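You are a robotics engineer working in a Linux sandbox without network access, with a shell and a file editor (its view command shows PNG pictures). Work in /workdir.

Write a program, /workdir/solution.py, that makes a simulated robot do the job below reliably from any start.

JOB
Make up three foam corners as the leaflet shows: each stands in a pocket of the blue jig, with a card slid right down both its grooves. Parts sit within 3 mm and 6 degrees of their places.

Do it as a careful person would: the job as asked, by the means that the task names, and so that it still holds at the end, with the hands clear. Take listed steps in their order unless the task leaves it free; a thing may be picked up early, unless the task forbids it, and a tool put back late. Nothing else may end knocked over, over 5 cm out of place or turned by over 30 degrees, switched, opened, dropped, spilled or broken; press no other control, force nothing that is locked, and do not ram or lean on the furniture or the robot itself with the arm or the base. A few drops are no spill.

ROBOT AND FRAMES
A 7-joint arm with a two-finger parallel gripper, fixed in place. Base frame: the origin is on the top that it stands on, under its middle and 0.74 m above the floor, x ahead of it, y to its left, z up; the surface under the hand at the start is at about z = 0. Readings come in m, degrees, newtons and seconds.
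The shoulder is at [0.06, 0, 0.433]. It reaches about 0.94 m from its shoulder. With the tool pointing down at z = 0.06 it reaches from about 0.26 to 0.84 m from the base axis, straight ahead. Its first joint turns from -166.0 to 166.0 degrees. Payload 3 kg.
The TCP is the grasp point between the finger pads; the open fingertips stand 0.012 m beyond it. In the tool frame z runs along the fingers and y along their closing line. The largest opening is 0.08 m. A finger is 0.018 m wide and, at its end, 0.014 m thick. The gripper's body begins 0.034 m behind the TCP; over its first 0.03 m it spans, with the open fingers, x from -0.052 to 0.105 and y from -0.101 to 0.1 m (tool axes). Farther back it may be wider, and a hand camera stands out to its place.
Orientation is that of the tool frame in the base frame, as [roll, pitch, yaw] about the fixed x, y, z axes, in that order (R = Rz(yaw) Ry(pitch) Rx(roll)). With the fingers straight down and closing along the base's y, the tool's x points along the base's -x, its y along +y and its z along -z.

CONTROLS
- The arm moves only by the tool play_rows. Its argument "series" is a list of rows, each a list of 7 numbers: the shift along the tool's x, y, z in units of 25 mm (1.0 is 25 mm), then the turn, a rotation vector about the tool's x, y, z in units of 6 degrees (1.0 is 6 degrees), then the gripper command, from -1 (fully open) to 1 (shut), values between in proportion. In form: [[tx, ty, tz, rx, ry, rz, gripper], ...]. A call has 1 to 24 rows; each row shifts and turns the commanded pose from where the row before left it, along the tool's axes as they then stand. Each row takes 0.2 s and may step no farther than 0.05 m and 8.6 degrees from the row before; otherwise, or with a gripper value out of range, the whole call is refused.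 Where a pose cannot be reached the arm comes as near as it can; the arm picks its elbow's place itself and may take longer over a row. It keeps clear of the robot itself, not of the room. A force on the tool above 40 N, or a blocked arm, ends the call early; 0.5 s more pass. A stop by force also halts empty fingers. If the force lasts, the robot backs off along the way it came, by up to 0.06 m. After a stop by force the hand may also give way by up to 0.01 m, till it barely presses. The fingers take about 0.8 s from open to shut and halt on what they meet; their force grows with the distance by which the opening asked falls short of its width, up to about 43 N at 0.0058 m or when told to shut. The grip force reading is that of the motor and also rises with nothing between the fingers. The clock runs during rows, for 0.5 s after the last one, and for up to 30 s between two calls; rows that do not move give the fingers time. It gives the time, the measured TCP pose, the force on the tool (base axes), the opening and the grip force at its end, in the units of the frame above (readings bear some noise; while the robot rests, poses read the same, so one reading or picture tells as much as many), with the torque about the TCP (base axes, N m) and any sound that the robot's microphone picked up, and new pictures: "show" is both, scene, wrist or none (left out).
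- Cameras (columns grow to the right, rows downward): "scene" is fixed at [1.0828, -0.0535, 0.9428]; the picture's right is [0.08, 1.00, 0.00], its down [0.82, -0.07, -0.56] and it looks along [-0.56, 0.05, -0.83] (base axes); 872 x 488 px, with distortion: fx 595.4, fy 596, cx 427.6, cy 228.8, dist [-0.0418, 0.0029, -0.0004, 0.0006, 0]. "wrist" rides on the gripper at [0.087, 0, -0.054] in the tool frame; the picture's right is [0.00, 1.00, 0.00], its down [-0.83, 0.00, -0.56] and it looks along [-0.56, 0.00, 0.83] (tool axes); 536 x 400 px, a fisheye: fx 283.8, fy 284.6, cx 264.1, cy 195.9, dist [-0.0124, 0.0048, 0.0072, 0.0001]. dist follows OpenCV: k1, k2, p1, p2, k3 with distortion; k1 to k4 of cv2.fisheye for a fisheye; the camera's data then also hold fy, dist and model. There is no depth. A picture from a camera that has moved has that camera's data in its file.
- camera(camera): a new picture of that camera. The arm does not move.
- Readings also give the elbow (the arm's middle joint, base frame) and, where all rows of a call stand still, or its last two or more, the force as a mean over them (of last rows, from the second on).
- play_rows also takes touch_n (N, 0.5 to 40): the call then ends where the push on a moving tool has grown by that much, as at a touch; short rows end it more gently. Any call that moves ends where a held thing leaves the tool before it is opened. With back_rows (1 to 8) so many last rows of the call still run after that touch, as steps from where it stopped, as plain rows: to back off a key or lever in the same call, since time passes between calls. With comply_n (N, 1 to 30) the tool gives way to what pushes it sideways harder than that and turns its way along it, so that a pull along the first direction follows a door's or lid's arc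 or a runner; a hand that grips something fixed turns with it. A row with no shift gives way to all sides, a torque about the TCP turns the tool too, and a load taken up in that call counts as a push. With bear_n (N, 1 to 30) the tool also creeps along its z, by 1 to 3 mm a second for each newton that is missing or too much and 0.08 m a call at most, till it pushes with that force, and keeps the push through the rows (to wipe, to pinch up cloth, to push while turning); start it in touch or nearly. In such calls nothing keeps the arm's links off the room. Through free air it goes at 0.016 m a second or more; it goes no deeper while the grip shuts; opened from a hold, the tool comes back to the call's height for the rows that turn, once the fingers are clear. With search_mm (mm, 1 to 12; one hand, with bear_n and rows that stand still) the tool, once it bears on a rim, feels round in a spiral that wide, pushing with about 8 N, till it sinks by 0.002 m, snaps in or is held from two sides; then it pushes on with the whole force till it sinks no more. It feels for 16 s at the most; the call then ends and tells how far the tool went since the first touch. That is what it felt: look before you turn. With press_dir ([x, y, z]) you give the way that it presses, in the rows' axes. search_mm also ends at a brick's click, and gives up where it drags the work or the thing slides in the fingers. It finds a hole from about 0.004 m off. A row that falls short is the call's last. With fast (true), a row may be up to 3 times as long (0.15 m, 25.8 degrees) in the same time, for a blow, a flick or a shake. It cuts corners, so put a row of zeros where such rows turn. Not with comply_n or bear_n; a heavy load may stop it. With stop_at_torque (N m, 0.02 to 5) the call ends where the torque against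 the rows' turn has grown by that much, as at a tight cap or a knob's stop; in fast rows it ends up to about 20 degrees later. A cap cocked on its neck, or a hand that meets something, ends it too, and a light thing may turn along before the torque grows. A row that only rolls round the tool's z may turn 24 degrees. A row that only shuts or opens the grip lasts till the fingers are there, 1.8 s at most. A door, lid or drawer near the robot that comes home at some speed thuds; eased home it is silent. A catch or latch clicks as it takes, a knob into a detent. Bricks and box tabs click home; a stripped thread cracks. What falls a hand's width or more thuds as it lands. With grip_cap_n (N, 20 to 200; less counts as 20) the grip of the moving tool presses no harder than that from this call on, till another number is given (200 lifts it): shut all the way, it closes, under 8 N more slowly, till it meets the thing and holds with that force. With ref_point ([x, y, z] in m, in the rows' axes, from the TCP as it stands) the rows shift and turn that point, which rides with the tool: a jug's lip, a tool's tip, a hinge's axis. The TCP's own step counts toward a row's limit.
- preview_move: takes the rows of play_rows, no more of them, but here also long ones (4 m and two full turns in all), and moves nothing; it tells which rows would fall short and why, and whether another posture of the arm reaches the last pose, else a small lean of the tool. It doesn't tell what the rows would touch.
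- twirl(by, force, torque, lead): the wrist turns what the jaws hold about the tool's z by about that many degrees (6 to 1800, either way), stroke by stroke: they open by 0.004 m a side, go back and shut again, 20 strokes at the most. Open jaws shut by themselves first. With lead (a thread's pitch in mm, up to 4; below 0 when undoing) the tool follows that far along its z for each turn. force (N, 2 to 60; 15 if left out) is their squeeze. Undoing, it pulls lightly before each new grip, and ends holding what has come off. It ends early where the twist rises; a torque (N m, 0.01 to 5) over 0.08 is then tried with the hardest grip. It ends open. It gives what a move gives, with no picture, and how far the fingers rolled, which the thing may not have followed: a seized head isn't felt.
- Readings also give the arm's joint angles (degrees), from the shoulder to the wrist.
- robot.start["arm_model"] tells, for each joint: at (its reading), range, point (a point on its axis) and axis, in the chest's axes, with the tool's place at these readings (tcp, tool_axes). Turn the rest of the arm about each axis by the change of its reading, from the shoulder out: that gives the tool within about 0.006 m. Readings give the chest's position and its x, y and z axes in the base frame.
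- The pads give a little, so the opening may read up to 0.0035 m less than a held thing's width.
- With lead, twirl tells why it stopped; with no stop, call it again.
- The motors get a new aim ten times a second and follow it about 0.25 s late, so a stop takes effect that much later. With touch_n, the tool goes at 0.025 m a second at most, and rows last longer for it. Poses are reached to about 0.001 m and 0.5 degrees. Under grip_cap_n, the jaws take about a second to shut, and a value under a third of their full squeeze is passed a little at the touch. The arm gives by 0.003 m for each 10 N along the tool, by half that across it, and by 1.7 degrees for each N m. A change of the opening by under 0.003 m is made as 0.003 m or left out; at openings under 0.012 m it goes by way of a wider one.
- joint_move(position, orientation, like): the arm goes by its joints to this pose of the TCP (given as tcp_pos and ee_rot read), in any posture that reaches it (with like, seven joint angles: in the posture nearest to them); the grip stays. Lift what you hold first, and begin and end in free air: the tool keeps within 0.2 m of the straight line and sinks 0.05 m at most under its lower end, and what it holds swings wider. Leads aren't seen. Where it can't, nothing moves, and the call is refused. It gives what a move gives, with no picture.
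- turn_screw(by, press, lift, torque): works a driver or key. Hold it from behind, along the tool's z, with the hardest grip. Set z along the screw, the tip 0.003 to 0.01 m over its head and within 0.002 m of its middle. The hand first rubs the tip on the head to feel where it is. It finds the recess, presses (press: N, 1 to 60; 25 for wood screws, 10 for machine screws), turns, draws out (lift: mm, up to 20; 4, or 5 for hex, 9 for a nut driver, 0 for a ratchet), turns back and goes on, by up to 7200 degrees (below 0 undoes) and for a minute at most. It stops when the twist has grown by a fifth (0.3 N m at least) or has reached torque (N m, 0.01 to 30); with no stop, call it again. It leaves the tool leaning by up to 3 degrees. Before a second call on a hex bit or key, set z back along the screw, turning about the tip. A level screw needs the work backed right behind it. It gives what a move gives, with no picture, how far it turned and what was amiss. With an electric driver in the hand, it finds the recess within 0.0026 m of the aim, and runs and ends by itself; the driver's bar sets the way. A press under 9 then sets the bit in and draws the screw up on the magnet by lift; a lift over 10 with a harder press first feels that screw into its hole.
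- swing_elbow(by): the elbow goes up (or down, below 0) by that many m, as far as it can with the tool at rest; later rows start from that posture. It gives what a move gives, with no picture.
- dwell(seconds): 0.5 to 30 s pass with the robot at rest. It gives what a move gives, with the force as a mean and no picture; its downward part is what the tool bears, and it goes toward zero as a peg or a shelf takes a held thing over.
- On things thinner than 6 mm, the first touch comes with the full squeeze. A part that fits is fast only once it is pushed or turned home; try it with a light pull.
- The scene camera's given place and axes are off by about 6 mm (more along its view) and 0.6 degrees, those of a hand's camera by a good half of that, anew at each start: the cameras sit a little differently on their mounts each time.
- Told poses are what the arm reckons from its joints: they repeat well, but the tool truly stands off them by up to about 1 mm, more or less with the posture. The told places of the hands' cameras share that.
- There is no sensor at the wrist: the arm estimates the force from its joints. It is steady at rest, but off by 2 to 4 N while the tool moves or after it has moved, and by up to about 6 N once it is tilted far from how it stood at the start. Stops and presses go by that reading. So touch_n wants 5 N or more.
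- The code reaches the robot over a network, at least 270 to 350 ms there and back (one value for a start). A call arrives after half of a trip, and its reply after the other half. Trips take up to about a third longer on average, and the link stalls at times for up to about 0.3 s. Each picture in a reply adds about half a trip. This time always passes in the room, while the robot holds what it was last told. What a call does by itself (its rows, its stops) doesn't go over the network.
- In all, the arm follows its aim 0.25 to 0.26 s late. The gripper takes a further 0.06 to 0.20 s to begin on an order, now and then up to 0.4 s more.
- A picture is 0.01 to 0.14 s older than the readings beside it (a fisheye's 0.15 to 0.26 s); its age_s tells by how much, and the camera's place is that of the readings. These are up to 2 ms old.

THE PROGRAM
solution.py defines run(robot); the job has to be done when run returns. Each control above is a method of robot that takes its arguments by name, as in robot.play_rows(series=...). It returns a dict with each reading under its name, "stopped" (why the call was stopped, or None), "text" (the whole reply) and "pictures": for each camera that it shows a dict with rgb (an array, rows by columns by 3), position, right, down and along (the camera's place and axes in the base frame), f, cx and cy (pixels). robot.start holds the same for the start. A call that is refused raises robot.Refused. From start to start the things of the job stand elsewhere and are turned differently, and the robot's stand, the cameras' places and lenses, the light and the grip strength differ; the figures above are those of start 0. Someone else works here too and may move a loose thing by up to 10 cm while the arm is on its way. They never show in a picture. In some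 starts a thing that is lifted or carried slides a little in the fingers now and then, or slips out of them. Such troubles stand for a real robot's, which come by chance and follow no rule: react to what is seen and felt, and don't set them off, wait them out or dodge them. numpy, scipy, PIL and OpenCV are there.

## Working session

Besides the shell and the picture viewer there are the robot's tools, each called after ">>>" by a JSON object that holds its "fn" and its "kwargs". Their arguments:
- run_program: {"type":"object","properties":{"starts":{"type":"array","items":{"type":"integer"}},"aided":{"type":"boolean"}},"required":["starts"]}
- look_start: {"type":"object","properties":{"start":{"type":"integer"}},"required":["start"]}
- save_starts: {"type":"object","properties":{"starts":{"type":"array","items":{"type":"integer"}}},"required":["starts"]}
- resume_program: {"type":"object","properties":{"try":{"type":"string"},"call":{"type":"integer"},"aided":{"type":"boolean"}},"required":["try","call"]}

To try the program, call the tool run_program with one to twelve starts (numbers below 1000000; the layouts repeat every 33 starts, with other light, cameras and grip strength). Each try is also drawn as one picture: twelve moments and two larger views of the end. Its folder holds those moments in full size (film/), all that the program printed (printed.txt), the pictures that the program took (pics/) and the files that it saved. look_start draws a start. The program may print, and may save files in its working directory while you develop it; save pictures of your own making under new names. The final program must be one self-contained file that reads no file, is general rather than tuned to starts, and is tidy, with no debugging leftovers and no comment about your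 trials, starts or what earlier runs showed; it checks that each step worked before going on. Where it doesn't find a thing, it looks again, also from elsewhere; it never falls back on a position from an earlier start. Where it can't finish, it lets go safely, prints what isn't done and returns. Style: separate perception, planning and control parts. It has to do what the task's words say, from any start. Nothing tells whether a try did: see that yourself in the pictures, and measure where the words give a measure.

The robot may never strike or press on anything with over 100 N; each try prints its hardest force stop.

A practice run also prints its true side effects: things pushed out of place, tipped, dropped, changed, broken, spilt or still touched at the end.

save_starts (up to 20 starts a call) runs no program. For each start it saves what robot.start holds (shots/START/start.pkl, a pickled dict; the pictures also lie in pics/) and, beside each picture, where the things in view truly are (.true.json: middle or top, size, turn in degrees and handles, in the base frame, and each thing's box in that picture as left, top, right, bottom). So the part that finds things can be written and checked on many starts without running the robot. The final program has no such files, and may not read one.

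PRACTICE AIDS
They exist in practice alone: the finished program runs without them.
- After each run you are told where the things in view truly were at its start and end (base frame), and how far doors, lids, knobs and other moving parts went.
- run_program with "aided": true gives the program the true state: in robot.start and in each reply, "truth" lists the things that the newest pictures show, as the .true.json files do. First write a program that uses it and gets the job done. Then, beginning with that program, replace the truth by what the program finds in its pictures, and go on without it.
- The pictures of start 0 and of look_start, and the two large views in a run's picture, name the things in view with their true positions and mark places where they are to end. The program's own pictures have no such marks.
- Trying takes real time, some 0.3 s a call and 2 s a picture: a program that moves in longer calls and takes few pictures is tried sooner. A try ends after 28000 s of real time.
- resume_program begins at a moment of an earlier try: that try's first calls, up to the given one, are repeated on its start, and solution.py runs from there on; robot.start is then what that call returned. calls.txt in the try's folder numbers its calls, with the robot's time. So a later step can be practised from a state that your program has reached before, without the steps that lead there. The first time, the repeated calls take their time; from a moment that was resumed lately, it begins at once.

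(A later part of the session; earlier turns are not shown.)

```bash
cd /workdir; cat src/d_stray.py
```

```text
# ---- Taking up a stray card ----------------------------------------------------------

SCOOP_OPENING, SCOOP_ANGLES = 28 * MM, (30, 35, 40, 45)
HALF_TURN = level_pose(0, 0, 0, 180)
END_FOR_END = turn_about(CARD.middle, [0, 1, 0], 180)
FACE_UP = make_pose((0, -CARD_HEIGHT / 2, MM), turn([1, 0, 0], -90))
ON_SIDE = make_pose(CARD_WIDTH / 2 * UP, turn([0, 1, 0], 90)) @ make_pose(-CARD.middle)
END_HOLDS = [(np.eye(4), card_in_hand(CARD_GRIP_DEPTHS[0], slant)) for slant in (0, 22, 45, 55)]
SIDE_HOLDS = [(ON_SIDE, card_in_hand(CARD_GRIP_DEPTHS[0]) @ level_pose(aside * MM, 0, CARD_HEIGHT - CARD_WIDTH))
              for aside in (0, 12, -12, 24, -24)]


def stands_at(card, place):
    """Whether a card stands at a place, whichever way round or up."""
    offset = transform(inverse(place), transform(card, CARD.middle)) - CARD.middle
    return np.all(np.abs(offset) < np.array([5, 2, 4]) * MM) and min(np.abs(np.diag(card.T @ place)[1:3])) > 0.99


def scoop_way(reach, lying, height, held, edge, things, stretch):
    """Ways of the tool to raise a lying card about the x of a frame, by its edge so far along z, and pinch it there."""
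    steep = lying[2, 1] < 0.5
    slope = 90 if steep else np.degrees(np.arctan2(lying[2, 2], lying[2, 1]))
    if slope < -10 or (held[2, 2] > -0.99 and not steep):
        return
    rises = sorted({min(90 - slope, angle) for angle in SCOOP_ANGLES})
    for lead, rise in itertools.product((MM, 11 * MM)[:2 - steep], rises):
        raised = lying @ make_pose(axes=turn([1, 0, 0], -rise))
        stages = [(angle, -1.5 * MM) for angle in np.arange(0, rise - 12, 6)]
        shifts = [transform(lying, turn([1, 0, 0], -angle) @ UP * (height + room))
                  - transform(raised, [0, -SCOOP_OPENING / 2, height - lead * (1 - angle / rise)])
                  for angle, room in [(0, 5 * MM)] * bool(stages) + stages]
        for tool in sorted((raised @ flip @ inverse(held) for flip in (np.eye(4), HALF_TURN)),
                           key=lambda pose: -reach.roll_spare(pose)):
            way = [shifted(tool, shift) for shift in shifts] + [tool]
            way.insert(0, backed_off(way[0], 0.03))
            if (lean_of(tool) < 70 and reach.allows(way, stretch, 10 + stretch / 2 / MM)
                    and hand_has_room(way[2::3] + way[:2] + way[-1:], SCOOP_OPENING, things, edge)):
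                yield way


def scoops(reach, card, holds, edge, things, stretch=0.01):
    """Ways to take a stray card by a free edge, which one pad raises till it lies along the fingers.

    A hold is the card's pose in a frame under its lower edge, and that frame in the tool's.
    Each result is the tool's poses from the approach to the pinch, and the card in the tool's frame.
    """
    for stance, held in holds:
        frames = [pose @ inverse(stance) for pose in (card, card @ END_FOR_END)]
        for frame in sorted(frames, key=lambda frame: -frame[2, 2]):
            lying, height = frame if frame[2, 1] > 0 else frame @ HALF_TURN, 2 * transform(stance, CARD.middle)[2]
            for way in scoop_way(reach, lying, height, held, edge, things, stretch):
                yield way, held @ stance


def plan_slot(reach, stand, slots, held, edge, things):
    """The first of some slots that a held card can be stood in, and the card's pose in the stand's frame; or None.

    A card that is held by its side is stood on its other side, where it can then be taken by an end.
    """
    upright = abs(held[2, 2]) > 0.3
    for slot in slots:
        places = [SLOTS[slot] @ flip @ (np.eye(4) if upright else ON_SIDE) for flip in (np.eye(4), HALF_TURN)]
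        for place in sorted(places, key=lambda place: -reach.roll_spare(stand @ place @ inverse(held))):
            tool = stand @ place @ inverse(held)
            if (reach.allows([tool]) and hand_has_room([tool], 10 * MM, things, edge, 0.0)
                    and (upright or any(scoops(reach, stand @ place, END_HOLDS, edge, things, 0.02)))):
                return slot, place
    return None


# ---- Pushing a stray card to where it can be taken up --------------------------------

SKIM = 3 * MM  # fingertips planned so high over a surface are let down till they touch it
SHOVE_HEIGHTS = np.array([3, 9, 17, 27, 33, 46, 60]) * MM
JUTTING = 15 * MM  # a card whose middle lies nearer than this to the table's edge juts over it
PUSH_STEP, PUSH_RADII, MOST_PLACES = 5 * MM, (0.262, 0.755), 6000
CARD_SWAY = 26 * MM  # a push this far off its middle turns a card as much as it slides it
CARD_RIM = np.linspace(CARD_OUTLINE, np.roll(CARD_OUTLINE, -1, axis=0), 8).reshape(-1, 3)
CARD_RIM_NORMALS = np.tile([-UP, [1, 0, 0], UP, [-1, 0, 0]], (8, 1))
LYING_CARD = transform(FACE_UP, CARD_RIM[np.arange(len(CARD_RIM)) % 8 < 4]) * [0.88, 0.92, 1]


class Relief:
    """How high the things stand over each spot of the table."""

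    CELL = 2 * MM

    def __init__(self, things):
        self.tops = np.zeros(self._cells(WORKSPACE[1])[::-1] + 1, np.float32)
        parts = [transform(pose, [[*xy, z] for xy in outline for z in levels])
                 for solid, pose in things + ROBOT_BODY for outline, *levels in solid.prisms]
        for corners in sorted(parts, key=lambda corners: corners[:, 2].max()):
            cv2.fillConvexPoly(self.tops, cv2.convexHull(self._cells(corners)), corners[:, 2].max())

    def _cells(self, points):
        return np.int32((np.clip(points[..., :2], *WORKSPACE) - WORKSPACE[0]) / self.CELL + 0.5)

    def under(self, points):
        cells = self._cells(points)
        return self.tops[cells[..., 1], cells[..., 0]]


def finger_way(reach, way, opening, edge, things):
    """Poses of the tool, turned either way round, along which the hand has room; None if it has none."""
    for flip in sorted((np.eye(4), HALF_TURN), key=lambda flip: -reach.roll_spare(way[0] @ flip)):
        poses = [pose @ flip for pose in way]
        if (min(map(reach.radius, poses)) > PUSH_RADII[0] and reach.allows(poses)
                and hand_has_room(poses, opening, things, edge)):
            return poses
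    return None


def grounded(way, edge):
    """A way that skims a surface, begun so low that the fingertips touch it; beyond the table, begun at its level."""
    return [shifted(way[0], (-2 * SKIM if edge.margin(way[0]) > 0 else MM / 2 - SKIM) * UP), *way[1:]]


def rim_facing(card, way):
    """Points on those of a card's edges that face a level direction; on all, if the card stands steeply across it."""
    return transform(card, CARD_RIM[(CARD_RIM_NORMALS @ card[:3, :3].T @ way > 0.15) | (abs(card[:3, 1] @ way) > 0.6)])


def snags(card, way, relief):
    """How far a card can slide till it comes over a thing, and till it runs into one."""
    leading, lengths = rim_facing(card, way), np.arange(-3, 250, 3) * MM
    tops = relief.under(leading + lengths[:, None, None] * way)
    rises = np.diff(tops, axis=0, prepend=tops[:1]) > MM
    return [lengths[met.any(axis=1)].min(initial=np.inf) for met in (rises, rises & (tops > leading[:, 2] + 1.5 * MM))]


def shoves(reach, card, edge, things, relief):
    """Ways of the shut fingers that slide a card clear of the things, or a little way where it may snag on one."""
    points, middle = transform(card, CARD.edge_points), transform(card, CARD.middle)
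    lines = [np.cross(card[:3, 1], UP) if abs(card[2, 1]) < 0.98 else card[:3, 0]]
    lines += [pose[:3, 0] for solid, pose in things if solid in (JIG, STAND)]
    options = []
    for line, quarter in itertools.product(lines, range(0, 360, 90)):
        frame = level_pose(*middle[:2], 0, np.degrees(np.arctan2(line[1], line[0])) + quarter)
        way = frame[:3, 0]
        needed = next((length for length in np.arange(0.03, 0.25, 0.01)
                       if gap_from(points * [1, 1, 0] + length * way + MM * UP, things) > 8 * MM), None)
        snag, block = snags(card, way, relief)
        if needed is None or block < 0.03:
            continue
        goal = shifted(frame, needed * way)
        if edge.margin(goal) < 0.03 or reach.radius(goal) < min(reach.radius(frame), INNER_RADIUS):
            continue
        cost, length = needed + 0.1 * (snag < needed) + 0.25 * (block < needed), min(needed, snag + 0.03, block - 0.01)
        along, across, up = transform(inverse(frame), rim_facing(card, -way)).T
        for height, aside in itertools.product(SHOVE_HEIGHTS, np.arange(-32, 33, 4) * MM):
            met = (np.abs(across - aside) < 8 * MM) & (up < height + 0.025)
            if met.any():
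                start = frame @ level_pose(along[met].min() - 0.022, aside, height + FINGERTIP)
                skims = height < 0.02 and abs(height - SKIM - relief.under(start[:3, 3])) < MM
                if up[met].max() > height + (-SKIM - MM if skims else 4 * MM):
                    options.append((cost + 3 * abs(aside) + height, start, length, skims))
    options.sort(key=lambda option: option[0])
    for (_, start, length, skims), yaw in itertools.product(options, (90, 0, 30, 60, 120, 150)):
        way = [start @ make_pose((x, 0, 0), turn(UP, yaw) @ HAND_DOWN) for x in np.arange(0, length + 0.015, 0.01)]
        if (hand_has_room([way[0], shifted(way[0], 0.02 * UP)], 0, [(CARD, card)], edge)
                and (way := finger_way(reach, way, 0, edge, things))):
            yield grounded(way, edge) if skims else way, 0.0


def pushed_places(tips, half_length, half_width):
    """Where a card comes to, step by step, as the slippery corners of the fingertips push its edge at -x.

    It ends where they come near an end of that edge.
    """
    place = np.eye(4)
    for corners in tips:
        for _ in range(8):
            local = transform(inverse(place), corners)
            ahead, aside, _ = local[local[:, 0].argmax()]
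            give = max(ahead + half_length, 0) / (1 + (aside / CARD_SWAY) ** 2)
            place = place @ level_pose(give, 0, 0, -np.degrees(give * aside / CARD_SWAY ** 2))
        if ahead > -half_length - MM and abs(aside) > half_width:
            return
        yield place


def make_push(side, opening, skew, aside, bend, steps):
    """A push on one side of a lying card: the tool's poses and the card's places, in the frame of the card's footing.

    The fingers stand askew to the edge, meet it a part of its half off its middle, and turn by the bend at each step.
    """
    half_length, half_width = np.roll([CARD_WIDTH / 2, CARD_HEIGHT / 2], side // 90)
    tips = np.array([[x, y * (opening / 2 + 10 * MM), 0] for x in (-9 * MM, 9 * MM) for y in (-1, 1)])
    tips = transform(level_pose(0, 0, 0, skew), tips + 4 * MM * np.sign(tips) * [0, not opening, 0])
    lead = tips[tips[:, 0] > tips[:, 0].max() - MM].mean(axis=0)
    start = make_pose([-half_length - 8 * MM, aside * half_width, 0] - lead)
    step = level_pose(0, 0, 0, bend / 2) @ level_pose(PUSH_STEP, 0, 0, bend / 2)
    poses = [level_pose(PUSH_STEP * min(count, 2), 0, 0) @ np.linalg.matrix_power(step, max(count - 2, 0)) @ start
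             for count in range(steps)]
    places = list(pushed_places([transform(pose, tips) for pose in poses], half_length, half_width - 4 * MM))
    frame, hand = level_pose(0, 0, 0, side), make_pose((FINGERTIP + SKIM) * UP, turn(UP, skew) @ HAND_DOWN)
    return frame @ poses[:len(places)] @ hand, frame @ places @ inverse(frame), opening


class Pushes:
    """All the pushes on a lying card, by both fingertips, straight on or round a bend, or by the shut fingers.

    Their steps stand one after another in the arrays, those of each push from one of the starts on.
    """

    def __init__(self):
        kinds = [(CARD_OPENING, 0, 0, bend, 36) for bend in (0, 1.5, -1.5, 3, -3)] + [(0.0, 90, 0, 0, 36)]
        kinds += [(0.0, skew, aside, 0, 12) for aside in (0, 0.45, -0.45) for skew in range(0, 180, 15)]
        tools, places, self.openings = zip(*(make_push(side, *kind) for kind in kinds for side in range(0, 360, 90)))
        counts = np.array([len(poses) for poses in tools])
        self.starts, self.tools, self.places = np.cumsum(counts) - counts, np.vstack(tools), np.vstack(places)
        self.ends = self.starts + counts
        hands = np.repeat([self._hand(opening) for opening in self.openings], counts, axis=0)
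        self.hands = np.einsum("nij,nkj->nki", self.tools[:, :3, :3], hands) + self.tools[:, None, :3, 3]
        self.cards = np.array([transform(place, LYING_CARD) for place in self.places])

    @staticmethod
    def _hand(opening):
        """Points round the fingertips and the palm, and last two on the camera for each way round of the hand."""
        tips = itertools.product((-11 * MM, 11 * MM), np.linspace(-1, 1, 3) * (opening / 2 + 16 * MM), [14 * MM])
        palm = itertools.product((-0.034, 0.034), np.linspace(-0.105, 0.105, 11), [-0.03])
        camera = itertools.product((0.118, -0.118), (-0.022, 0.022), [-0.04])
        return [*tips, *palm, [0, 0.105, -0.03], [0, -0.105, -0.03], *camera]

    def free_steps(self, reach, place, edge, relief):
        """For each push from a place, its first step and the one at which the card or the hand would be in trouble."""
        hands, cards, tools = transform(place, self.hands), transform(place, self.cards), place @ self.tools
        clear = relief.under(hands) < hands[..., 2]
        radii = np.linalg.norm(tools[:, :2, 3] - reach.shoulder[:2], axis=1)
        free = clear[:, :-4].all(axis=1) & (radii > PUSH_RADII[0]) & (radii < PUSH_RADII[1])
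        free &= np.all(relief.under(cards) < cards[..., 2], axis=1)
        free &= edge.inside(place @ self.places) > min(JUTTING - PUSH_STEP, edge.inside(place) - MM)
        towards_stop = tools[:, :3, 0] @ turn(UP, reach.roll_range.mean()) @ reach.outward(place)
        stops = self.starts
        for camera, sign in ((slice(-4, -2), 1), (slice(-2, None), -1)):
            possible = free & clear[:, camera].all(axis=1) & (sign * towards_stop < 0.8)
            blocked = np.r_[np.flatnonzero(~possible), len(free)]
            stops = np.maximum(stops, np.minimum(blocked[np.searchsorted(blocked, self.starts)], self.ends))
        return zip(self.starts, stops, self.openings)


def juts_well(reach, place, edge, things):
    """Whether a card that juts over the table's edge at a place, or a little less, could well be scooped up."""
    card = shifted(place, -3 * MM * edge.pose[:3, 1]) @ FACE_UP
    return (abs(place[:3, 1] @ edge.pose[:3, 1]) > 0.75
            and edge.span[0] + 0.04 < edge.along(place) < edge.span[1] - 0.04
            and any(scoops(reach, card, END_HOLDS, edge, things, 0.022)))


def pushes(reach, card, edge, things, relief):
    """Ways of the fingers that begin a short series of pushes by which a lying card comes to jut well."""
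    known, order = Pushes(), itertools.count()
    queue, seen = [(0, next(order), 0, footing(card), None)], set()
    while queue and len(seen) < MOST_PLACES:
        _, _, moves, place, first = heapq.heappop(queue)
        if moves == 1:
            first = finger_way(reach, *first, edge, things), first[1]
            if first[0] is None:
                continue
        if moves and edge.inside(place) < JUTTING and juts_well(reach, place, edge, things):
            yield grounded(first[0], edge), first[1]
            continue
        ends = place @ known.places
        insides, radii = edge.inside(ends), np.linalg.norm(ends[:, :2, 3] - reach.shoulder[:2], axis=1)
        keys = np.c_[insides < JUTTING, ends[:, :2, 3] / 0.02, np.arctan2(ends[:, 1, 0], ends[:, 0, 0]) % np.pi * 3.8]
        keys = np.int32(np.floor(keys)).tolist()
        for start, stop, opening in known.free_steps(reach, place, edge, relief):
            for last in range(stop - 1, start + 2, -4):
                if tuple(keys[last]) not in seen and radii[last] > min(reach.radius(place), CARD_RADIUS - 0.02):
                    seen.add(tuple(keys[last]))
                    if insides[last] < JUTTING or edge.margin(ends[last]) > 0.025:
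                        way = first or (place @ known.tools[np.r_[start:last:2, last]], opening)
                        heapq.heappush(queue, (moves + insides[last] / 0.08, next(order), moves + 1, ends[last], way))


def direction_of(way):
    return unit((way[-1] - way[0])[:2, 3])


def plan_nudge(reach, card, futile, edge, things):
    """The fingers' next way and opening for a stray card, in none of some directions; None if there is none."""
    relief = Relief(things)
    flat = abs(card[2, 1]) > 0.97 and not relief.under(transform(footing(card), LYING_CARD)).any()
    return next(((way, opening) for way, opening in (pushes if flat else shoves)(reach, card, edge, things, relief)
                 if all(direction_of(way) @ other < 0.9 for other in futile)), None)


# ---- Righting a corner that lies like a roof, with its apex up -----------------------

HINGE = np.array([14.75, -14.75, 0]) * MM  # the middle of the floor's edge that it tips over
HOOK = np.array([-9, 9, 92]) * MM  # where the fingers lift it
SADDLE_OPENING = 66 * MM


def lies_like_a_roof(foam):
    return foam[2, :3] @ APEX > 0.9


def plan_tipping(reach, foam, edge, things, margin=0.0):
    """Poses of the shut fingers that slip under the ridge of a corner lying like a roof, and tip it onto its floor."""
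    def tipped(angle):
        return foam @ turn_about(HINGE, np.cross(UP, APEX), angle)

    if edge.inside(tipped(90)) < 0.03 + margin or gap([(FOAM, tipped(80))], tall(things)) <= margin:
        return None
    for lean in (45, 35):
        tool = foam @ make_pose(HOOK, turn(np.cross(APEX, UP), lean) @ np.c_[-UP, np.cross(APEX, UP), -APEX])
        tool = tool @ make_pose((-11 * MM, 0, -3 * MM))
        way = [backed_off(tool, 0.035)] + [shifted(tool, transform(tipped(angle), HOOK) - transform(foam, HOOK))
                                           for angle in range(0, 64, 9)]
        if (reach.allows(way, LEAST_SPARE + margin, 15 + 2 * margin / MM)
                and gap(whole_hand(way[0], 0), things) > margin and hand_has_room(way, 0, things, edge)):
            return way
    return None


def plan_saddle(reach, foam, edge, things):
    """Poses of fingers astride a corner's ridge that turn it, push it sideways and turn it so that it can be tipped."""
    ridge, along = transform(foam, APEX_FOOT + 45 * MM * UP), unit(foam[:3, 2] * [1, 1, 0])
    starts = [make_pose(ridge - (SADDLE_OPENING / 2 - FINGERTIP - MM) * UP, np.c_[way, np.cross(way, UP), -UP])
              for way in (along, -along)]
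    twists, lengths = range(-120, 121, 30), (0, 0.04, -0.04, 0.08, -0.08, 0.13, -0.13)
    progress = np.clip(np.linspace(0, 3, 10)[:, None] - [0, 1, 2], 0, 1)
    for first, length, second in sorted(itertools.product(twists, lengths, twists),
                                        key=lambda move: np.abs(move) @ [1, 2 / MM, 1])[1:]:
        shift = length * turn(UP, first) @ np.cross(UP, along)
        changes = [shifted(turn_about(ridge, UP, a * first + c * second), b * shift) for a, b, c in progress]
        if (plan_tipping(reach, changes[-1] @ foam, edge, things, 10 * MM)
                and all(gap([(FOAM, change @ foam)], things) > -4 * MM for change in changes)):
            for start in starts:
                way = [change @ start for change in changes]
                headings = [reach.split(pose)[1] for pose in way]
                if (reach.allows(way) and np.abs(np.diff(headings)).max() < 90
                        and hand_has_room(way, SADDLE_OPENING, tall(things), edge)):
                    return way[::3]
    return None
```

```bash
cd /workdir; sed -n 230,584p src/g_job.py
```

```text
    def seat_corner(self, pocket):
        """Bring the held corner down into a pocket, looking at both on the way, and let it go there."""
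        world = self.world

        def line_up(height, doubt):
            self.arm.move(self.tool_for(world.seat(pocket), height))
            view, load = self.look_with_load()
            if not can_seat(self.reach, self.tool_for(world.seat(pocket)), world.things()):
                raise Trouble("the corner has swung in the fingers")
            jig = self.scout.confirm(view, JIG, world.jig, doubts(doubt, 1, 0.2, 1), load, POSSIBLE)
            world.jig = world.jig if jig is None else jig
            return jig is not None

        if not any(line_up(height, 3) for height in (self.carry_corner(world.seat(pocket)), OVER_NEIGHBOURS)):
            self.rest_corner()
            self.scout.find_jig()
            raise Trouble("the jig wasn't where it had been")
        line_up(OVER_FENCES, 1)
        self.arm.move(self.tool_for(world.seat(pocket), OVER_FENCES - 2 * MM))
        self.arm.feel(self.tool_for(world.seat(pocket), -0.5 * MM))
        foam = self.look_with_load()[1][0][1]
        if (foam - world.seat(pocket))[2, 3] > 4 * MM:
            raise Trouble("the corner doesn't go down into its pocket")
        world.seated[pocket] = foam
        self.release()

    def fetch_corner(self, pocket):
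        """Do the next thing that brings a corner to an empty pocket."""
        seat = self.world.seat(pocket)
        if self.held is not FOAM:
            self.empty_hand()
            self.pick_corner(seat)
        elif can_seat(self.reach, self.tool_for(seat), self.world.things()):
            self.seat_corner(pocket)
        else:
            self.rest_corner()

    def centre_corner(self, pocket):
        """Slide a corner to the middle of its pocket by one of its walls, whose card the pinch takes along."""
        world = self.world
        foam, seat = world.seated[pocket], world.seat(pocket)
        grasp = plan_grasp(self.reach, foam, seat, [thing for thing in world.things(foam) if thing[0] is not CARD])
        if grasp is None or grasp.skew:
            raise Trouble("the corner can't be gripped in its pocket")
        self.grip_corner(foam, grasp)
        inward = -GROOVES[grasp.wall][:3, 1] * MM * ((pocket, grasp.wall) in world.faced)
        self.arm.feel(self.tool_for(seat @ make_pose(inward)))
        world.seated[pocket] = seat
        self.release()

    # ---- The stand

    def confirm_stand(self, view, load=()):
        """Check the stand's place in a view; where it isn't there, find it anew."""
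        stand = self.scout.confirm(view, STAND, self.world.stand, doubts(3, 0.5, 0.1, 2), load, 0.63)
        if stand is None:
            self.scout.find_stand([self.world.stand])
            raise Trouble("the card stand wasn't where it had been")
        self.world.stand = stand

    def slide_stand(self, goal):
        """Move the stand to a pose by what the fingers hold of it."""
        held = inverse(self.arm.tool) @ self.world.stand
        try:
            self.arm.move(goal @ inverse(self.world.stand) @ self.arm.aim, stride=8 * MM)
        finally:
            self.world.stand = levelled(self.arm.tool @ held)

    def move_stand(self, goals):
        """Slide the empty stand by a slot's rails to the first goal with room for the hand; gives whether any had."""
        world = self.world
        for goal in goals:
            tool = plan_rail_grasp(self.reach, world.stand, goal, world.apart_from_stand(), world.strays)
            if tool is not None:
                break
        else:
            return False
        self.arm.open(RAIL_OPENING)
        self.arm.travel(backed_off(tool, 0.03))
        if self.arm.feel(tool) > 3 * MM:
            raise Trouble("the fingers met something on the way to the card stand")
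        self.take(STAND, np.eye(4))
        try:
            if not self.holds():
                raise Trouble("the fingers missed the card stand's rails")
            self.slide_stand(goal)
        finally:
            self.release()
        return True

    def make_room(self, card):
        """Slide the empty stand aside, with a stray card on it or away from one; gives whether it did."""
        world, before = self.world, self.world.stand
        if world.stocked or apart(before, world.stand_home)[0] > 0.09 or apart(before, footing(card))[0] > 0.25:
            return False
        if not self.move_stand(roomier_places(self.reach, before, world.jig, world.edge, world.apart_from_stand())):
            return False
        world.lose(CARD, card, (world.stand - before)[:3, 3] / 2)
        return True

    def put_stand_back(self):
        """Slide the empty stand back to its place; gives whether it was out of place."""
        world = self.world
        if world.stocked:
            return False
        self.confirm_stand(self.scout.look_at(world.stand, height=TRAVEL_HEIGHT))
        way_back = step_between(levelled(world.stand), world.stand_home)
        if np.linalg.norm(way_back[:3]) < 0.012 and abs(way_back[5]) < 8:
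            return False
        if not self.move_stand(world.stand @ step_pose(part * way_back) for part in (1, 0.75, 0.5)):
            raise Trouble("the hand has no room to slide the card stand back")
        return True

    # ---- Cards

    def pinch_card(self, in_hand):
        self.take(CARD, in_hand)
        if self.arm.opening > ONE_CARD:
            self.release()
            raise Trouble("the fingers closed on more than one card")

    def pick_card(self):
        """Take the next card from the stand, first drawing the stand out by it if the one after needs room."""
        world = self.world
        if not world.stocked:
            raise DeadEnd("no card is left in the stand")
        slots = plan_card_order(self.reach, world.stand, world.stocked, world.jig, world.strays)
        corners = [thing for thing in world.things() if thing[0] is FOAM]
        self.arm.open(CARD_OPENING)
        tool = plan_card_grasp(self.reach, world.stand @ SLOTS[slots[0]], corners)[0]
        self.arm.travel(self.reach.kept_out(at_height(tool, TRAVEL_HEIGHT)))
        self.confirm_stand(self.eyes.wrist())
        tool, in_hand = plan_card_grasp(self.reach, world.stand @ SLOTS[slots[0]], corners)
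        self.arm.move(backed_off(tool, 0.035))
        if self.arm.feel(tool) > 3 * MM:
            raise Trouble("the fingers met something on the way to the card")
        self.pinch_card(in_hand)
        if not self.holds():
            world.stocked.remove(slots[0])
            raise Trouble("the fingers found no card in the slot")
        shift = plan_stand_shift(self.reach, world.stand, slots[:2], world.edge, world.apart_from_stand(),
                                 world.lying(CARD))
        if shift.any():
            self.slide_stand(shifted(world.stand, shift))
        self.draw_card(slots[0])

    def check_card(self):
        """The pads close further on a card that has slid towards their tips."""
        if self.arm.opening < FIRM_CARD:
            raise Trouble("the card has slid in the fingers")

    def draw_card(self, slot):
        """Lift the pinched card out of its slot; one that slides in the fingers at once is set back into it."""
        world, pinched_at = self.world, self.arm.aim
        world.stocked.remove(slot)
        self.arm.move(shifted(pinched_at, 0.025 * UP), stride=10 * MM)
        if self.holds() and self.arm.opening < FIRM_CARD and self.arm.feel(pinched_at) < RAIL_HEIGHT + 2 * MM:
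            world.stocked.add(slot)
            self.release()
            raise Trouble("the card has slid in the fingers")
        self.check_card()
        room = np.clip(world.edge.inside(self.arm.aim) - 0.1, 0, 0.025)
        clear = shifted(self.arm.aim, room * away_from_robot(self.reach, world.stand))
        self.arm.move(clear, at_height(clear, CARD_LIFT if world.stocked else CARD_HOVER), stride=25 * MM)
        self.check_card()

    def scoop_card(self, card, way, in_hand):
        """Raise a stray card's free end with one pad, pinch it by its faces and lift it."""
        self.arm.open(SCOOP_OPENING)
        self.arm.travel(way[0])
        if self.arm.feel(way[1]) > 3 * MM:
            raise Trouble("the fingers met something on the way to the stray card")
        self.arm.move(*way[2:], stride=6 * MM)
        self.pinch_card(in_hand)
        if not self.holds():
            self.release()
            raise Trouble("the fingers missed the stray card")
        self.world.forget(card)
        self.arm.move(backed_off(self.arm.aim, 0.025), stride=10 * MM)
        self.arm.move(self.reach.within(self.reach.kept_out(at_height(self.arm.aim, CARD_LIFT))), stride=25 * MM)

    def free_slot(self, in_hand, *but):
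        """An empty slot for a card that is held so, and the card's pose in the stand's frame; None if there is none."""
        world = self.world
        slots = plan_card_order(self.reach, world.stand, world.empty_slots(), world.jig, world.strays)
        return plan_slot(self.reach, world.stand, slots, in_hand, world.edge, world.things(*but))

    def try_scoop(self, card):
        """Scoop a stray card up and stand it in a slot, if there is a way to; gives whether there was."""
        world = self.world
        for way, in_hand in scoops(self.reach, card, END_HOLDS + SIDE_HOLDS, world.edge, world.things(card)):
            if self.free_slot(in_hand, card) and self.arm.reaches(way[1]):
                self.scoop_card(card, way, in_hand)
                self.return_card()
                return True
        return False

    def try_nudge(self, card, futile):
        """Push a stray card on, in no direction that has proved futile; gives whether there was a way to."""
        world = self.world
        if nudge := plan_nudge(self.reach, card, futile, world.edge, world.things(card)):
            futile.append(direction_of(nudge[0]))
            world.lose(CARD, card, self.nudge(*nudge))
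        return nudge is not None

    def retrieve_card(self, place):
        """Bring a card that has gone astray near a place back to the stand; gives whether that worked."""
        world, futile, before, stock = self.world, [], np.eye(4), len(self.world.stocked)
        for _ in range(STRAY_MOVES):
            if (card := self.scout.find_astray(CARD, place)) is None:
                return False
            if CARD.distance(transform(inverse(world.stand @ before) @ card, CARD_OUTLINE)).max() > 8 * MM:
                futile, before = [], inverse(world.stand) @ card
            if slots := [slot for slot in world.empty_slots() if stands_at(card, world.stand @ SLOTS[slot])]:
                world.stocked.add(slots[0])
                world.forget(card)
            elif not (self.try_scoop(card) or self.try_nudge(card, futile) or self.make_room(card)):
                return False
            if len(world.stocked) > stock:
                return True
            place = world.lost_at[CARD][-1]
        return False

    def restock(self):
        """Retrieve a card from where one was lost; once the stand is empty, look for it everywhere else too."""
        world = self.world
        for place in world.places_to_search(CARD)[:1 if world.stocked else None]:
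            if self.retrieve_card(place):
                return

    def return_card(self):
        """Stand the held card in an empty slot. A touch on the slot's rail first tells how far the card juts out."""
        world = self.world
        if not (free := self.free_slot(self.as_pinched)):
            raise DeadEnd("the card can't be stood in any slot")
        slot, place = free
        upright = tilt_of(place) < LEVEL

        def tool_for(height, aside=0.0):
            return self.tool_for(world.stand @ place @ make_pose((0, aside, 0)), height)

        self.in_hand = self.as_pinched
        self.arm.travel(tool_for(0.11), CARRY_HEIGHT)
        self.confirm_stand(self.eyes.wrist(), [(CARD, self.arm.tool @ self.in_hand)])
        self.arm.move(tool_for(RAIL_HEIGHT + 0.022, 5 * MM))
        self.arm.feel(tool_for(RAIL_HEIGHT - 0.015, 5 * MM), 2 * MM)
        jut = (self.arm.tool - tool_for(RAIL_HEIGHT, 5 * MM))[2, 3]
        self.in_hand = self.as_pinched = self.as_pinched @ make_pose(-jut * place[2, :3])
        self.arm.move(tool_for(RAIL_HEIGHT + 5 * MM, 5 * MM))
        if upright:
            self.look_with_load()
        for aside in (0, 0.7, -0.7, 1.4, -1.4, 2.1, -2.1):
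            self.arm.move(tool_for(RAIL_HEIGHT + 5 * MM, aside * MM))
            if self.arm.feel(tool_for(2 * MM, aside * MM), 2 * MM) < 8 * MM:
                break
        else:
            raise Trouble("the card doesn't go into its slot")
        if upright:
            world.stocked.add(slot)
        else:
            world.lose(CARD, world.stand @ place)
        self.release()

    def face_wall(self, pocket, groove):
        """Fetch a card and slide it down a groove, lined up by eye; where it catches, try a little to either side."""
        world = self.world
        if world.astray(CARD):
            self.restock()
        self.pick_card()
        way = max((GROOVES[groove], GROOVES[groove] @ HALF_TURN),
                  key=lambda pose: self.reach.roll_spare(self.tool_for(world.seated[pocket] @ pose)))

        def tool_for(height, off_wall=0.0, along=0.0):
            offset = make_pose(GROOVES[groove][:3, :3] @ [along, -off_wall, 0])
            return self.tool_for(world.seated[pocket] @ offset @ way, height)

        def line_up(height):
            self.arm.move(tool_for(height, 2 * MM))
            view, load = self.look_with_load()
            self.check_card()
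            foam = self.scout.confirm(view, FOAM, world.seated[pocket], doubts(3, 1, 0.4, 2), load)
            if foam is None:
                raise Trouble("the corner wasn't where it had been")
            world.seated[pocket] = foam

        self.arm.travel(tool_for(0.108, 2 * MM), CARRY_HEIGHT)
        line_up(0.108)
        for along in (0, 2 * MM, -2 * MM):
            line_up(0.089)
            self.arm.move(tool_for(0.086, 2 * MM, along))
            if self.arm.feel(tool_for(0.077, 2 * MM, along), 2 * MM) < 3 * MM:
                self.arm.move(tool_for(0.077, 0, along))
                if (self.arm.feel(tool_for(0.065, 0, along), 1.5 * MM) < 3 * MM
                        and self.arm.feel(at_height(tool_for(0.0, 0, along), CARD_RELEASE), 5 * MM) < 3 * MM):
                    world.faced.add((pocket, groove))
                    self.release()
                    return
            self.arm.move(tool_for(0.086, 0, along), stride=10 * MM)
        raise Trouble("the card doesn't go into its groove")

    def press_card(self, pocket, groove, proud):
        """Push a card that stands proud right down with the shut fingertips."""
        card = self.world.seated[pocket] @ GROOVES[groove]
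        tool = plan_card_grasp(self.reach, card, [])[0]
        top = card[2, 3] + CARD_HEIGHT + FINGERTIP
        self.arm.open(0.0)
        self.arm.travel(at_height(tool, top + proud + 0.01))
        if self.arm.feel(at_height(tool, top), 2 * MM, 15) > 2 * HEIGHT_TOLERANCE:
            self.world.faced.remove((pocket, groove))
            self.world.lose(CARD, card)
            raise Trouble("the card is stuck in its groove")
        self.arm.move(backed_off(self.arm.aim, 0.03))

    # ---- The whole

    def advance(self, pocket):
        """Do the next thing that a pocket needs; gives whether it needed anything."""
        world = self.world
        if pocket not in world.seated:
            self.fetch_corner(pocket)
            return True
        self.empty_hand()
        offset, prouds = self.scout.inspect(pocket)
        highest = max(prouds, key=prouds.get, default=None)
        empty = [groove for groove in range(len(GROOVES)) if groove not in prouds]
        if np.linalg.norm(offset[:2]) > PLACE_TOLERANCE or abs(offset[5]) > TURN_TOLERANCE:
            self.centre_corner(pocket)
        elif prouds and prouds[highest] > HEIGHT_TOLERANCE:
            self.press_card(pocket, highest, prouds[highest])
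        elif empty:
            self.face_wall(pocket, empty[0])
        else:
            return False
        return True

    def work(self):
        """Make up the corners one after another and tidy up, then go over it all again; gives what isn't done."""
        if not self.insist(self.scout.survey):
            return ["the jig and the card stand weren't both found, so no corner is made up"]
        for _ in range(2):
            undone = [f"the corner in pocket {pocket + 1} isn't made up"
                      for pocket in range(len(POCKETS)) if not self.insist(self.advance, pocket)]
            if not (self.insist(self.empty_hand) or self.insist(self.let_go)):
                undone.append("the hand still holds a part")
            elif not self.insist(self.put_stand_back):
                undone.append("the card stand isn't back in its place")
        return undone


def run(robot):
    job = Job(robot)
    undone = job.work()
    job.withdraw()
    print("Not done: " + "; ".join(undone) + "." if undone else "Done: three corners are made up.")
```

```bash
cd /workdir; grep -l "bear_n" -r dev tmp/*.py tmp/src* runs/*/calls.txt 2>/dev/null | head -30; ls dev; ls tmp | head -80; cat tmp/l0.txt tmp/l1.txt
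```

```text
dev/exp11.py
tmp/src_before_tumble/e_control.py
tmp/src_ctx6/e_control.py
tmp/src_ctx7/e_control.py
tmp/src_ctx8/e_control.py
tmp/src_ctx9/e_control.py
base.py
build.sh
colours.py
debug.py
ed10.py
ed11.py
ed17.py
ed18.py
ed19.py
ed20.py
ed21.py
ed22.py
ed23.py
ev.sh
exp1.py
exp10.py
exp11.py
exp12.py
exp2.py
exp3.py
exp4.py
exp5.py
exp6.py
exp7.py
exp7b.py
exp8.py
exp9.py
fitgeo.py
geo.py
inject.py
lib.py
lint.py
loop.sh
mont.py
plinth.py
plinth2.py
rd.py
reach.py
show.py
slides.py
strips.py
sub.py
t1.py
t18.py
t2.py
t3.py
t4.py
t5.py
t6.py
tcard.py
tcard2.py
tedge.py
telbow.py
tfind.py
tflat.py
theld.py
theld2.py
tkraft.py
tkraft2.py
tleaf.py
tleaf2.py
tloop.py
tlow.py
tnip.py
tnudge.py
topen.py
tp.py
tpale.py
tpale2.py
tplan.py
tproud.py
tr.sh
tscoop.py
tscoop2.py
tseq.py
tstray.py
ttip.py
ttumble.py
twhite.py
wb.py
a.png
b.png
built.py
ctx.pkl
e.py
ed1.py
ed12.py
ed13.py
ed14.py
ed15.py
ed16.py
ed2.py
ed24.py
ed25.py
ed3.py
ed4.py
ed5.py
ed6.py
ed7.py
ed8.py
ed9.py
geo.pkl
l0.txt
l1.txt
leaf.pkl
m.py
m0.png
m1.png
m2.png
m3.png
m4.png
m5.png
n0.png
n1.png
n2.png
src_before_stray
src_before_tumble
src_ctx10
src_ctx11
src_ctx12
src_ctx6
src_ctx7
src_ctx8
src_ctx9
stray_14.pkl
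stray_15.pkl
t.py
ttip.txt
8 XXXX39; 20 XXX3XX; 1 5XX9XX; 9 992914; 14 95456X; 26 3X565X; 5 X54X3X; 
```

```bash
cd /workdir; sed -n 1,229p src/g_job.py
```

```text
# ======================================================================================
# The job
# ======================================================================================

SETBACKS, STEPS, STRAY_MOVES = 6, 30, 10  # how many of each are borne before the robot goes on to something else
OVER_NEIGHBOURS, OVER_FENCES = 112 * MM, 24 * MM  # heights of a held corner over its place
LOW_CARRY, HIGH_CARRY = 58 * MM, 148 * MM  # heights over the table of a corner carried round or over the others
CARD_HOVER, CARD_LIFT, CARD_RELEASE = 0.115, 0.178, 0.129  # heights of the tool
FIRM_CARD, ONE_CARD = 1.05 * MM, 2.5 * MM  # between these openings the pads have one card well in hand
LEAST_OPENING = {FOAM: 10 * MM, CARD: 0.05 * MM, STAND: 6 * MM}


class Job:
    """The steps of the job. Each checks its outcome and raises Trouble where that isn't right."""

    def __init__(self, robot):
        self.reach, self.world = Reach(robot.start), World()
        self.arm = Arm(robot, self.reach, self.world.obstacles)
        self.eyes = Eyes(self.arm, robot.start)
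        self.scout = Scout(self.arm, self.reach, self.eyes, self.world)
        self.held = self.in_hand = self.as_pinched = None

    def insist(self, step, *arguments):
        """Repeat a step till it has nothing left to do, backing off after setbacks; gives whether it got so far.

        A picture or a plan with nothing in it to fit counts as a setback too.
        """
        setbacks = 0
        for _ in range(STEPS):
            try:
                if not step(*arguments):
                    return True
            except (Trouble, ValueError) as trouble:
                print(f"Setback: {trouble}.")
                self.withdraw()
                setbacks += 1
                if setbacks == SETBACKS or isinstance(trouble, DeadEnd):
                    break
        return False

    def withdraw(self):
        """Note what the fingers have lost, and rise to a safe height."""
        if not self.holds():
            if self.held in (FOAM, CARD):
                self.world.lose(self.held, self.arm.tool @ self.in_hand)
            self.held = None
        try:
            if self.arm.aim[2, 3] < TRAVEL_HEIGHT:
                self.arm.move(shifted(self.arm.aim, 0.04 * UP), stride=10 * MM)
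            self.arm.travel(self.reach.kept_out(at_height(self.arm.aim, max(self.arm.aim[2, 3], CARRY_HEIGHT))))
        except Trouble:
            self.arm.straighten()

    # ---- Holding

    def holds(self):
        return self.held is not None and self.arm.opening > LEAST_OPENING[self.held]

    def take(self, solid, in_hand):
        """Pinch a thing, which then lies at that pose in the tool's frame."""
        self.arm.pinch(CARD_SQUEEZE if solid is CARD else FOAM_SQUEEZE)
        self.held, self.in_hand, self.as_pinched = solid, in_hand, in_hand

    def look_with_load(self):
        """A view from the hand, and the held thing as it shows there."""
        view = self.eyes.wrist()
        if not self.holds():
            raise Trouble("the fingers hold nothing")
        if self.held is FOAM:
            pose = fit_held_corner(view, view.tool @ self.in_hand)
        else:
            pose = fit_held_card(view, view.tool @ self.as_pinched)
        if pose is not None:
            self.in_hand = inverse(view.tool) @ pose
        return view, [(self.held, view.tool @ self.in_hand)]

    def tool_for(self, pose, height=0.0):
        """The pose of the tool that puts the held thing at a height above a pose."""
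        return shifted(pose, height * UP) @ inverse(self.in_hand)

    def release(self):
        self.arm.open({FOAM: FOAM_OPENING, CARD: 10 * MM, STAND: RAIL_OPENING}[self.held])
        self.held = None
        self.arm.move(backed_off(self.arm.aim, 0.045), stride=20 * MM)

    def empty_hand(self):
        """Put a held part where it can be taken anew."""
        if self.held is FOAM:
            self.rest_corner()
        elif self.held is CARD:
            self.return_card()

    def let_go(self):
        """Lower a held part onto the roomiest of the places that corners were taken from, and open the fingers."""
        if self.held is None:
            return
        place = max(self.world.vacated, key=lambda pose: gap([(FOAM, pose)], self.world.things()), default=self.arm.aim)
        self.arm.travel(self.reach.within(make_pose([*place[:2, 3], CARRY_HEIGHT], self.arm.aim[:3, :3])))
        self.arm.feel(shifted(self.arm.aim, -lowest(self.held, self.arm.aim @ self.in_hand) * UP))
        self.release()

    # ---- Pushing

    def back_up(self, start):
        """Lift the fingers off what they have pushed; gives how far they have come over the table."""
        self.arm.move(self.reach.within(shifted(self.arm.aim, 0.02 * UP)), stride=10 * MM)
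        return (self.arm.aim - start)[:3, 3] * [1, 1, 0]

    def nudge(self, way, opening):
        """Let the fingers down to a way's start, or onto what they touch just above it, and push along the way."""
        self.arm.open(opening)
        self.arm.travel(self.reach.kept_out(at_height(way[0], CARD_HOVER), 0.29))
        if self.arm.feel(shifted(way[0], 3 * SKIM * UP)) < SKIM and self.arm.feel(way[0], 1.5 * MM) < 2 * SKIM:
            self.arm.slide(way[1:])
        return self.back_up(way[0])

    # ---- Corners

    def grip_corner(self, foam, grasp):
        """Pinch a corner's wall; gives where the corner stood."""
        self.arm.open(FOAM_OPENING)
        self.arm.travel(backed_off(foam @ grasp.tool, 0.05))
        seen = self.scout.confirm(self.eyes.wrist(), FOAM, foam, doubts(4, 2, 2, 3))
        if seen is None:
            self.world.lose(FOAM, foam)
            raise Trouble("the corner isn't where it was")
        self.arm.move(backed_off(seen @ grasp.tool, 0.035))
        if self.arm.feel(seen @ grasp.tool) > 3 * MM:
            raise Trouble("the fingers didn't get down to the corner")
        self.take(FOAM, grasp.held)
        return seen

    def choose_grasp(self, foam, seat):
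        """A grasp of a corner's top or, if it isn't level, of a wall's end; None if none fits."""
        if tilt_of(foam) < TUMBLED and (grasp := plan_grasp(self.reach, foam, seat, self.world.things(foam))):
            return grasp
        return self.first_fitting(END_GRASPS, foam) if tilt_of(foam) > LEVEL else None

    def first_fitting(self, grasps, foam):
        return next((grasp for grasp in grasps if grasp_fits(self.reach, grasp, foam, self.world.things(foam))
                     and self.arm.reaches(foam @ grasp.tool)), None)

    def lift_corner(self, foam, grasp):
        """Grip a corner and lift it to the height for carrying; further where it has slid in the fingers."""
        self.world.vacated.append(self.grip_corner(foam, grasp))
        self.world.forget(foam)
        rise = max(LOW_CARRY - lowest(FOAM, self.arm.aim @ self.in_hand), 0.02)
        while rise > 4 * MM:
            self.arm.move(self.reach.within(shifted(self.arm.aim, rise * UP)), stride=10 * MM)
            self.look_with_load()
            rise = LOW_CARRY - lowest(FOAM, self.arm.aim @ self.in_hand)

    def tug_corner(self, foam, nip):
        """Draw a corner that stands too far off nearer, by the tip of a wall."""
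        self.grip_corner(foam, nip)
        start, nearer = self.arm.aim, plan_tug(self.reach, foam, nip, self.world.things(foam))
        self.world.lose(FOAM, foam)
        self.arm.move(shifted(start, 0.012 * UP), shifted(start, nearer + 0.012 * UP), stride=6 * MM)
        self.arm.feel(shifted(start, nearer + 4 * MM * UP), 2 * MM)
        self.release()

    def tip_corner(self, way):
        """Slip the shut fingers under the ridge of a corner that lies like a roof, and tip it onto its floor."""
        self.arm.open(0.0)
        self.arm.travel(way[0])
        if self.arm.feel(way[1]) > 3 * MM:
            raise Trouble("the fingers met something on the way under the corner")
        self.arm.move(*way[2:], stride=6 * MM)
        self.arm.move(backed_off(self.arm.aim, 0.05), stride=20 * MM)

    def steer_corner(self, foam, way):
        """Turn and push a corner that lies like a roof, with the fingers astride its ridge."""
        self.arm.open(SADDLE_OPENING)
        self.arm.travel(shifted(way[0], 0.015 * UP))
        for pose in way:
            if self.arm.feel(pose) > 5 * MM:
                break
        self.arm.open(FULL_OPENING)
        self.world.lose(FOAM, foam, self.back_up(way[0]))

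    def pick_corner(self, seat):
        """Lift the first loose corner that can be gripped, or bring one to where or how it can be."""
        for foam in self.scout.find_corners():
            roof, surroundings = lies_like_a_roof(foam), (self.world.edge, self.world.things(foam))
            if grasp := self.choose_grasp(foam, seat):
                self.lift_corner(foam, grasp)
            elif tilt_of(foam) < TUMBLED and (nip := self.first_fitting(NIPS, foam)):
                self.tug_corner(foam, nip)
            elif roof and (way := plan_tipping(self.reach, foam, *surroundings)) and self.arm.reaches(way[1]):
                self.tip_corner(way)
            elif roof and (way := plan_saddle(self.reach, foam, *surroundings)):
                self.steer_corner(foam, way)
            else:
                continue
            return
        raise DeadEnd("no loose corner can be gripped")

    def carry_corner(self, place):
        """Take the held corner to above a place, low over the table as far as there is a way; gives how high above."""
        world, arm = self.world, self.arm
        height = LOW_CARRY - lowest(FOAM, place)
        goal, tumbled = self.tool_for(place, height), max(tilt_of(arm.aim @ self.in_hand), tilt_of(place)) > TUMBLED
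        if world.astray(FOAM) == 1 + len(world.lying(FOAM)) and arm.aim[2, 3] < TRAVEL_HEIGHT and not tumbled:
            route = plan_low_route(self.reach, arm.aim, goal, self.in_hand, world.things())
            arm.move(*route, stride=25 * MM)
            if route[-1] is goal:
                arm.raise_elbow()
                return height
            self.look_with_load()
        hang = arm.aim[2, 3] - lowest(FOAM, arm.aim @ self.in_hand)
        arm.travel(self.tool_for(place, OVER_NEIGHBOURS), max(hang + HIGH_CARRY, SWING_HEIGHT * tumbled))
        return OVER_NEIGHBOURS

    def rest_corner(self):
        """Put the held corner down on a free place."""
        world = self.world
        places = resting_places(self.reach, self.arm.aim @ self.in_hand, self.in_hand,
                                [world.jig, *world.vacated], world.edge, world.things())
        place = next((place for place in itertools.islice(places, 40) if self.arm.reaches(self.tool_for(place))), None)
        if place is None:
            raise Trouble("there is no free place to put the corner on")
        for height in (self.carry_corner(place), 0.02):
            self.arm.move(self.tool_for(place, height))
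            self.look_with_load()
        self.arm.feel(self.tool_for(place, -7 * MM), 2 * MM)
        world.note(FOAM, self.arm.tool @ self.in_hand)
        self.release()
```

```bash
cd /workdir; cat dev/exp11.py; echo ------; cat dev/exp12.py | head -60; grep -n -B8 -A12 bear_n tmp/src_ctx9/e_control.py
```

```text
class _R(Reach):
    def __init__(s): s.__dict__.update(_RD)
def run(robot):
    arm = Arm(robot, _R(), [])
    arm.asked_opening = 0.008
    def card():
        arm._play([arm.aim], show='scene')
        c = min((t for t in arm.reply['truth'] if 'card' in t['name'] and 'stand' not in t['name']), key=lambda t: t['centre'][2])
        return np.array(c['centre']) * 1e3, c['yaw']
    home = arm.aim.copy()
    for opening, mode, amount in [(8, 'bear', 8), (8, 'bear', 4), (8, 'pos', 1.0), (8, 'pos', 2.0), (0, 'pos', 1.0), (30, 'pos', 1.0), (30, 'bear', 5)]:
        arm.open(opening * MM)
        for way in ((0, 1), (0, -1), (1, 0), (-1, 0)):
            arm.move(at_height(arm.aim, 0.02))
            arm.feel(at_height(arm.aim, 0.005), 3 * MM)
            z0 = arm.tool[2, 3]
            goal = shifted(arm.aim, np.r_[way, 0] * 0.035)
            if mode == 'bear':
                stop = arm._play([arm.aim] * 2 + arm.reach.path(arm.aim, goal, 4 * MM), bear_n=amount)
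            else:
                arm._play([at_height(arm.aim, z0 - amount * MM)] * 2); f0 = arm.reply['ft_force']
                stop = arm._play(arm.reach.path(arm.aim, at_height(goal, arm.aim[2, 3]), 4 * MM))
            print(opening, mode, amount, way, 'z0 %.1f' % (z0 * 1e3), np.round(arm.tool[:3, 3] * 1e3, 1), arm.reply['ft_force'], (stop or '')[:20])
            if stop and way == (0, 1) and opening == 8 and amount == 8: print(arm.reply['text'][:900])
            arm.aim = arm.tool
        arm.move(at_height(arm.aim, 0.02))
        c = card(); print('   card', c)
        arm.move(make_pose([*(c[0][:2] * MM), 0.02], home[:3, :3]))
------

class _R(Reach):
    def __init__(s): s.__dict__.update(_RD)
def run(robot):
    np.set_printoptions(precision=1, suppress=True)
    arm = Arm(robot, _R(), [])
    arm.asked_opening = 0.046
    def card():
        arm._play([arm.aim], show='both')
        c = min((t for t in arm.reply['truth'] if 'card' in t['name'] and 'stand' not in t['name']), key=lambda t: t['centre'][2] + 0.1 * np.linalg.norm(np.array(t['centre'][:2]) - arm.tool[:2, 3]))
        return level_pose(*c['centre'][:2], 0, c['yaw'])
    place = card()
    def push(heading, slant, bend, length, endon=False, opening=None):
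        nonlocal place
        side = min((0, 90, 180, 270), key=lambda s: abs((yaw_of(place) + s - heading + 180) % 360 - 180))
        frame = place @ level_pose(0, 0, 0, side)
        half = 25.5 if side % 180 == 0 else 41
        arm.open((0 if endon else opening if opening is not None else 40 if half < 30 else 20) * MM)
        grip = level_pose(-(half + (14 if endon else 9)) * MM, 0, FINGERTIP) @ make_pose(axes=turn(UP, 90 * endon) @ HAND_DOWN)
        grip = max((grip, grip @ HALF_TURN), key=lambda g: arm.reach.roll_spare(frame @ g))
        step = level_pose(0, 0, 0, bend * 2.5) @ level_pose(*(5 * MM * turn(UP, slant)[:2, 0]), 0, bend * 2.5)
        frames = [frame @ np.linalg.matrix_power(step, k) for k in range(length // 5 + 1)]
        start = frame @ level_pose(-6 * MM, 0, 0) @ grip
        arm.move(at_height(start, 0.03))
        arm.move(at_height(start, 0.02))
        arm.feel(at_height(start, 0.005), 3 * MM)
        z0 = arm.tool[2, 3]
        stop = arm._play([at_height(f @ grip, z0) for f in [frame @ level_pose(-3 * MM, 0, 0)] + frames], touch_n=12)
        line = ('half', half, 'slant', slant, 'bend', bend, length, endon, 'z0 %.1f z2 %.1f' % (z0 * 1e3, arm.tool[2, 3] * 1e3), arm.reply['ft_force'], (stop or '')[:20])
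        arm.move(at_height(arm.aim, 0.03))
        place = card(); err = step_between(frames[-1], place @ level_pose(0, 0, 0, side))
        print(*line, 'off by', err[:2] * 1e3, round(err[5], 1), 'at', place[:2, 3] * 1e3, round(yaw_of(place)))
    push(0, 0, 0, 60)
    push(0, 0, -0.8, 60)
    push(40, 0, -0.5, 80)
    push(180, 0, 0, 40, True)
    push(0, 0, 0.7, 30)
    push(200, 0, -0.7, 30)
    push(0, 0, 0, 60, False, 0)
    push(180, 0, 0.25, 60, False, 0)
72-            if not stop or short < 1.5 * MM or before - short < 2 * MM:
73-                return short
74-            self._play([shifted(self.aim, 3 * MM * unit(start[:3, 3] - goal[:3, 3]))])
75-
76-    def drag(self, goal):
77-        """Press down on what lies under the fingertips and take it along, following it down any step."""
78-        poses = [self.aim] * 2 + self.reach.path(self.aim, at_height(goal, self.aim[2, 3]), 4 * MM, 3.0)
79-        for first in range(0, len(poses), ROWS_A_CALL):
80:            self._play([at_height(pose, self.aim[2, 3]) for pose in poses[first:first + ROWS_A_CALL]], bear_n=TOUCH)
81-            self.aim = self.tool
82-            if self.reply["stopped"]:
83-                break
84-
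85-    def reaches(self, goal):
86-        """Whether the arm could travel to a pose."""
87-        over = self.reach.kept_out(at_height(goal, TRAVEL_HEIGHT))
88-        rows = self._rows(self.reach.path(self.aim, over, 0.2, 30) + [goal])
89-        return "would fall short" not in self.robot.preview_move(series=rows)["text"]
90-
91-    def _wound(self):
92-        """Whether the upper arm or the forearm has rolled far round, as they do near the robot's body."""
```

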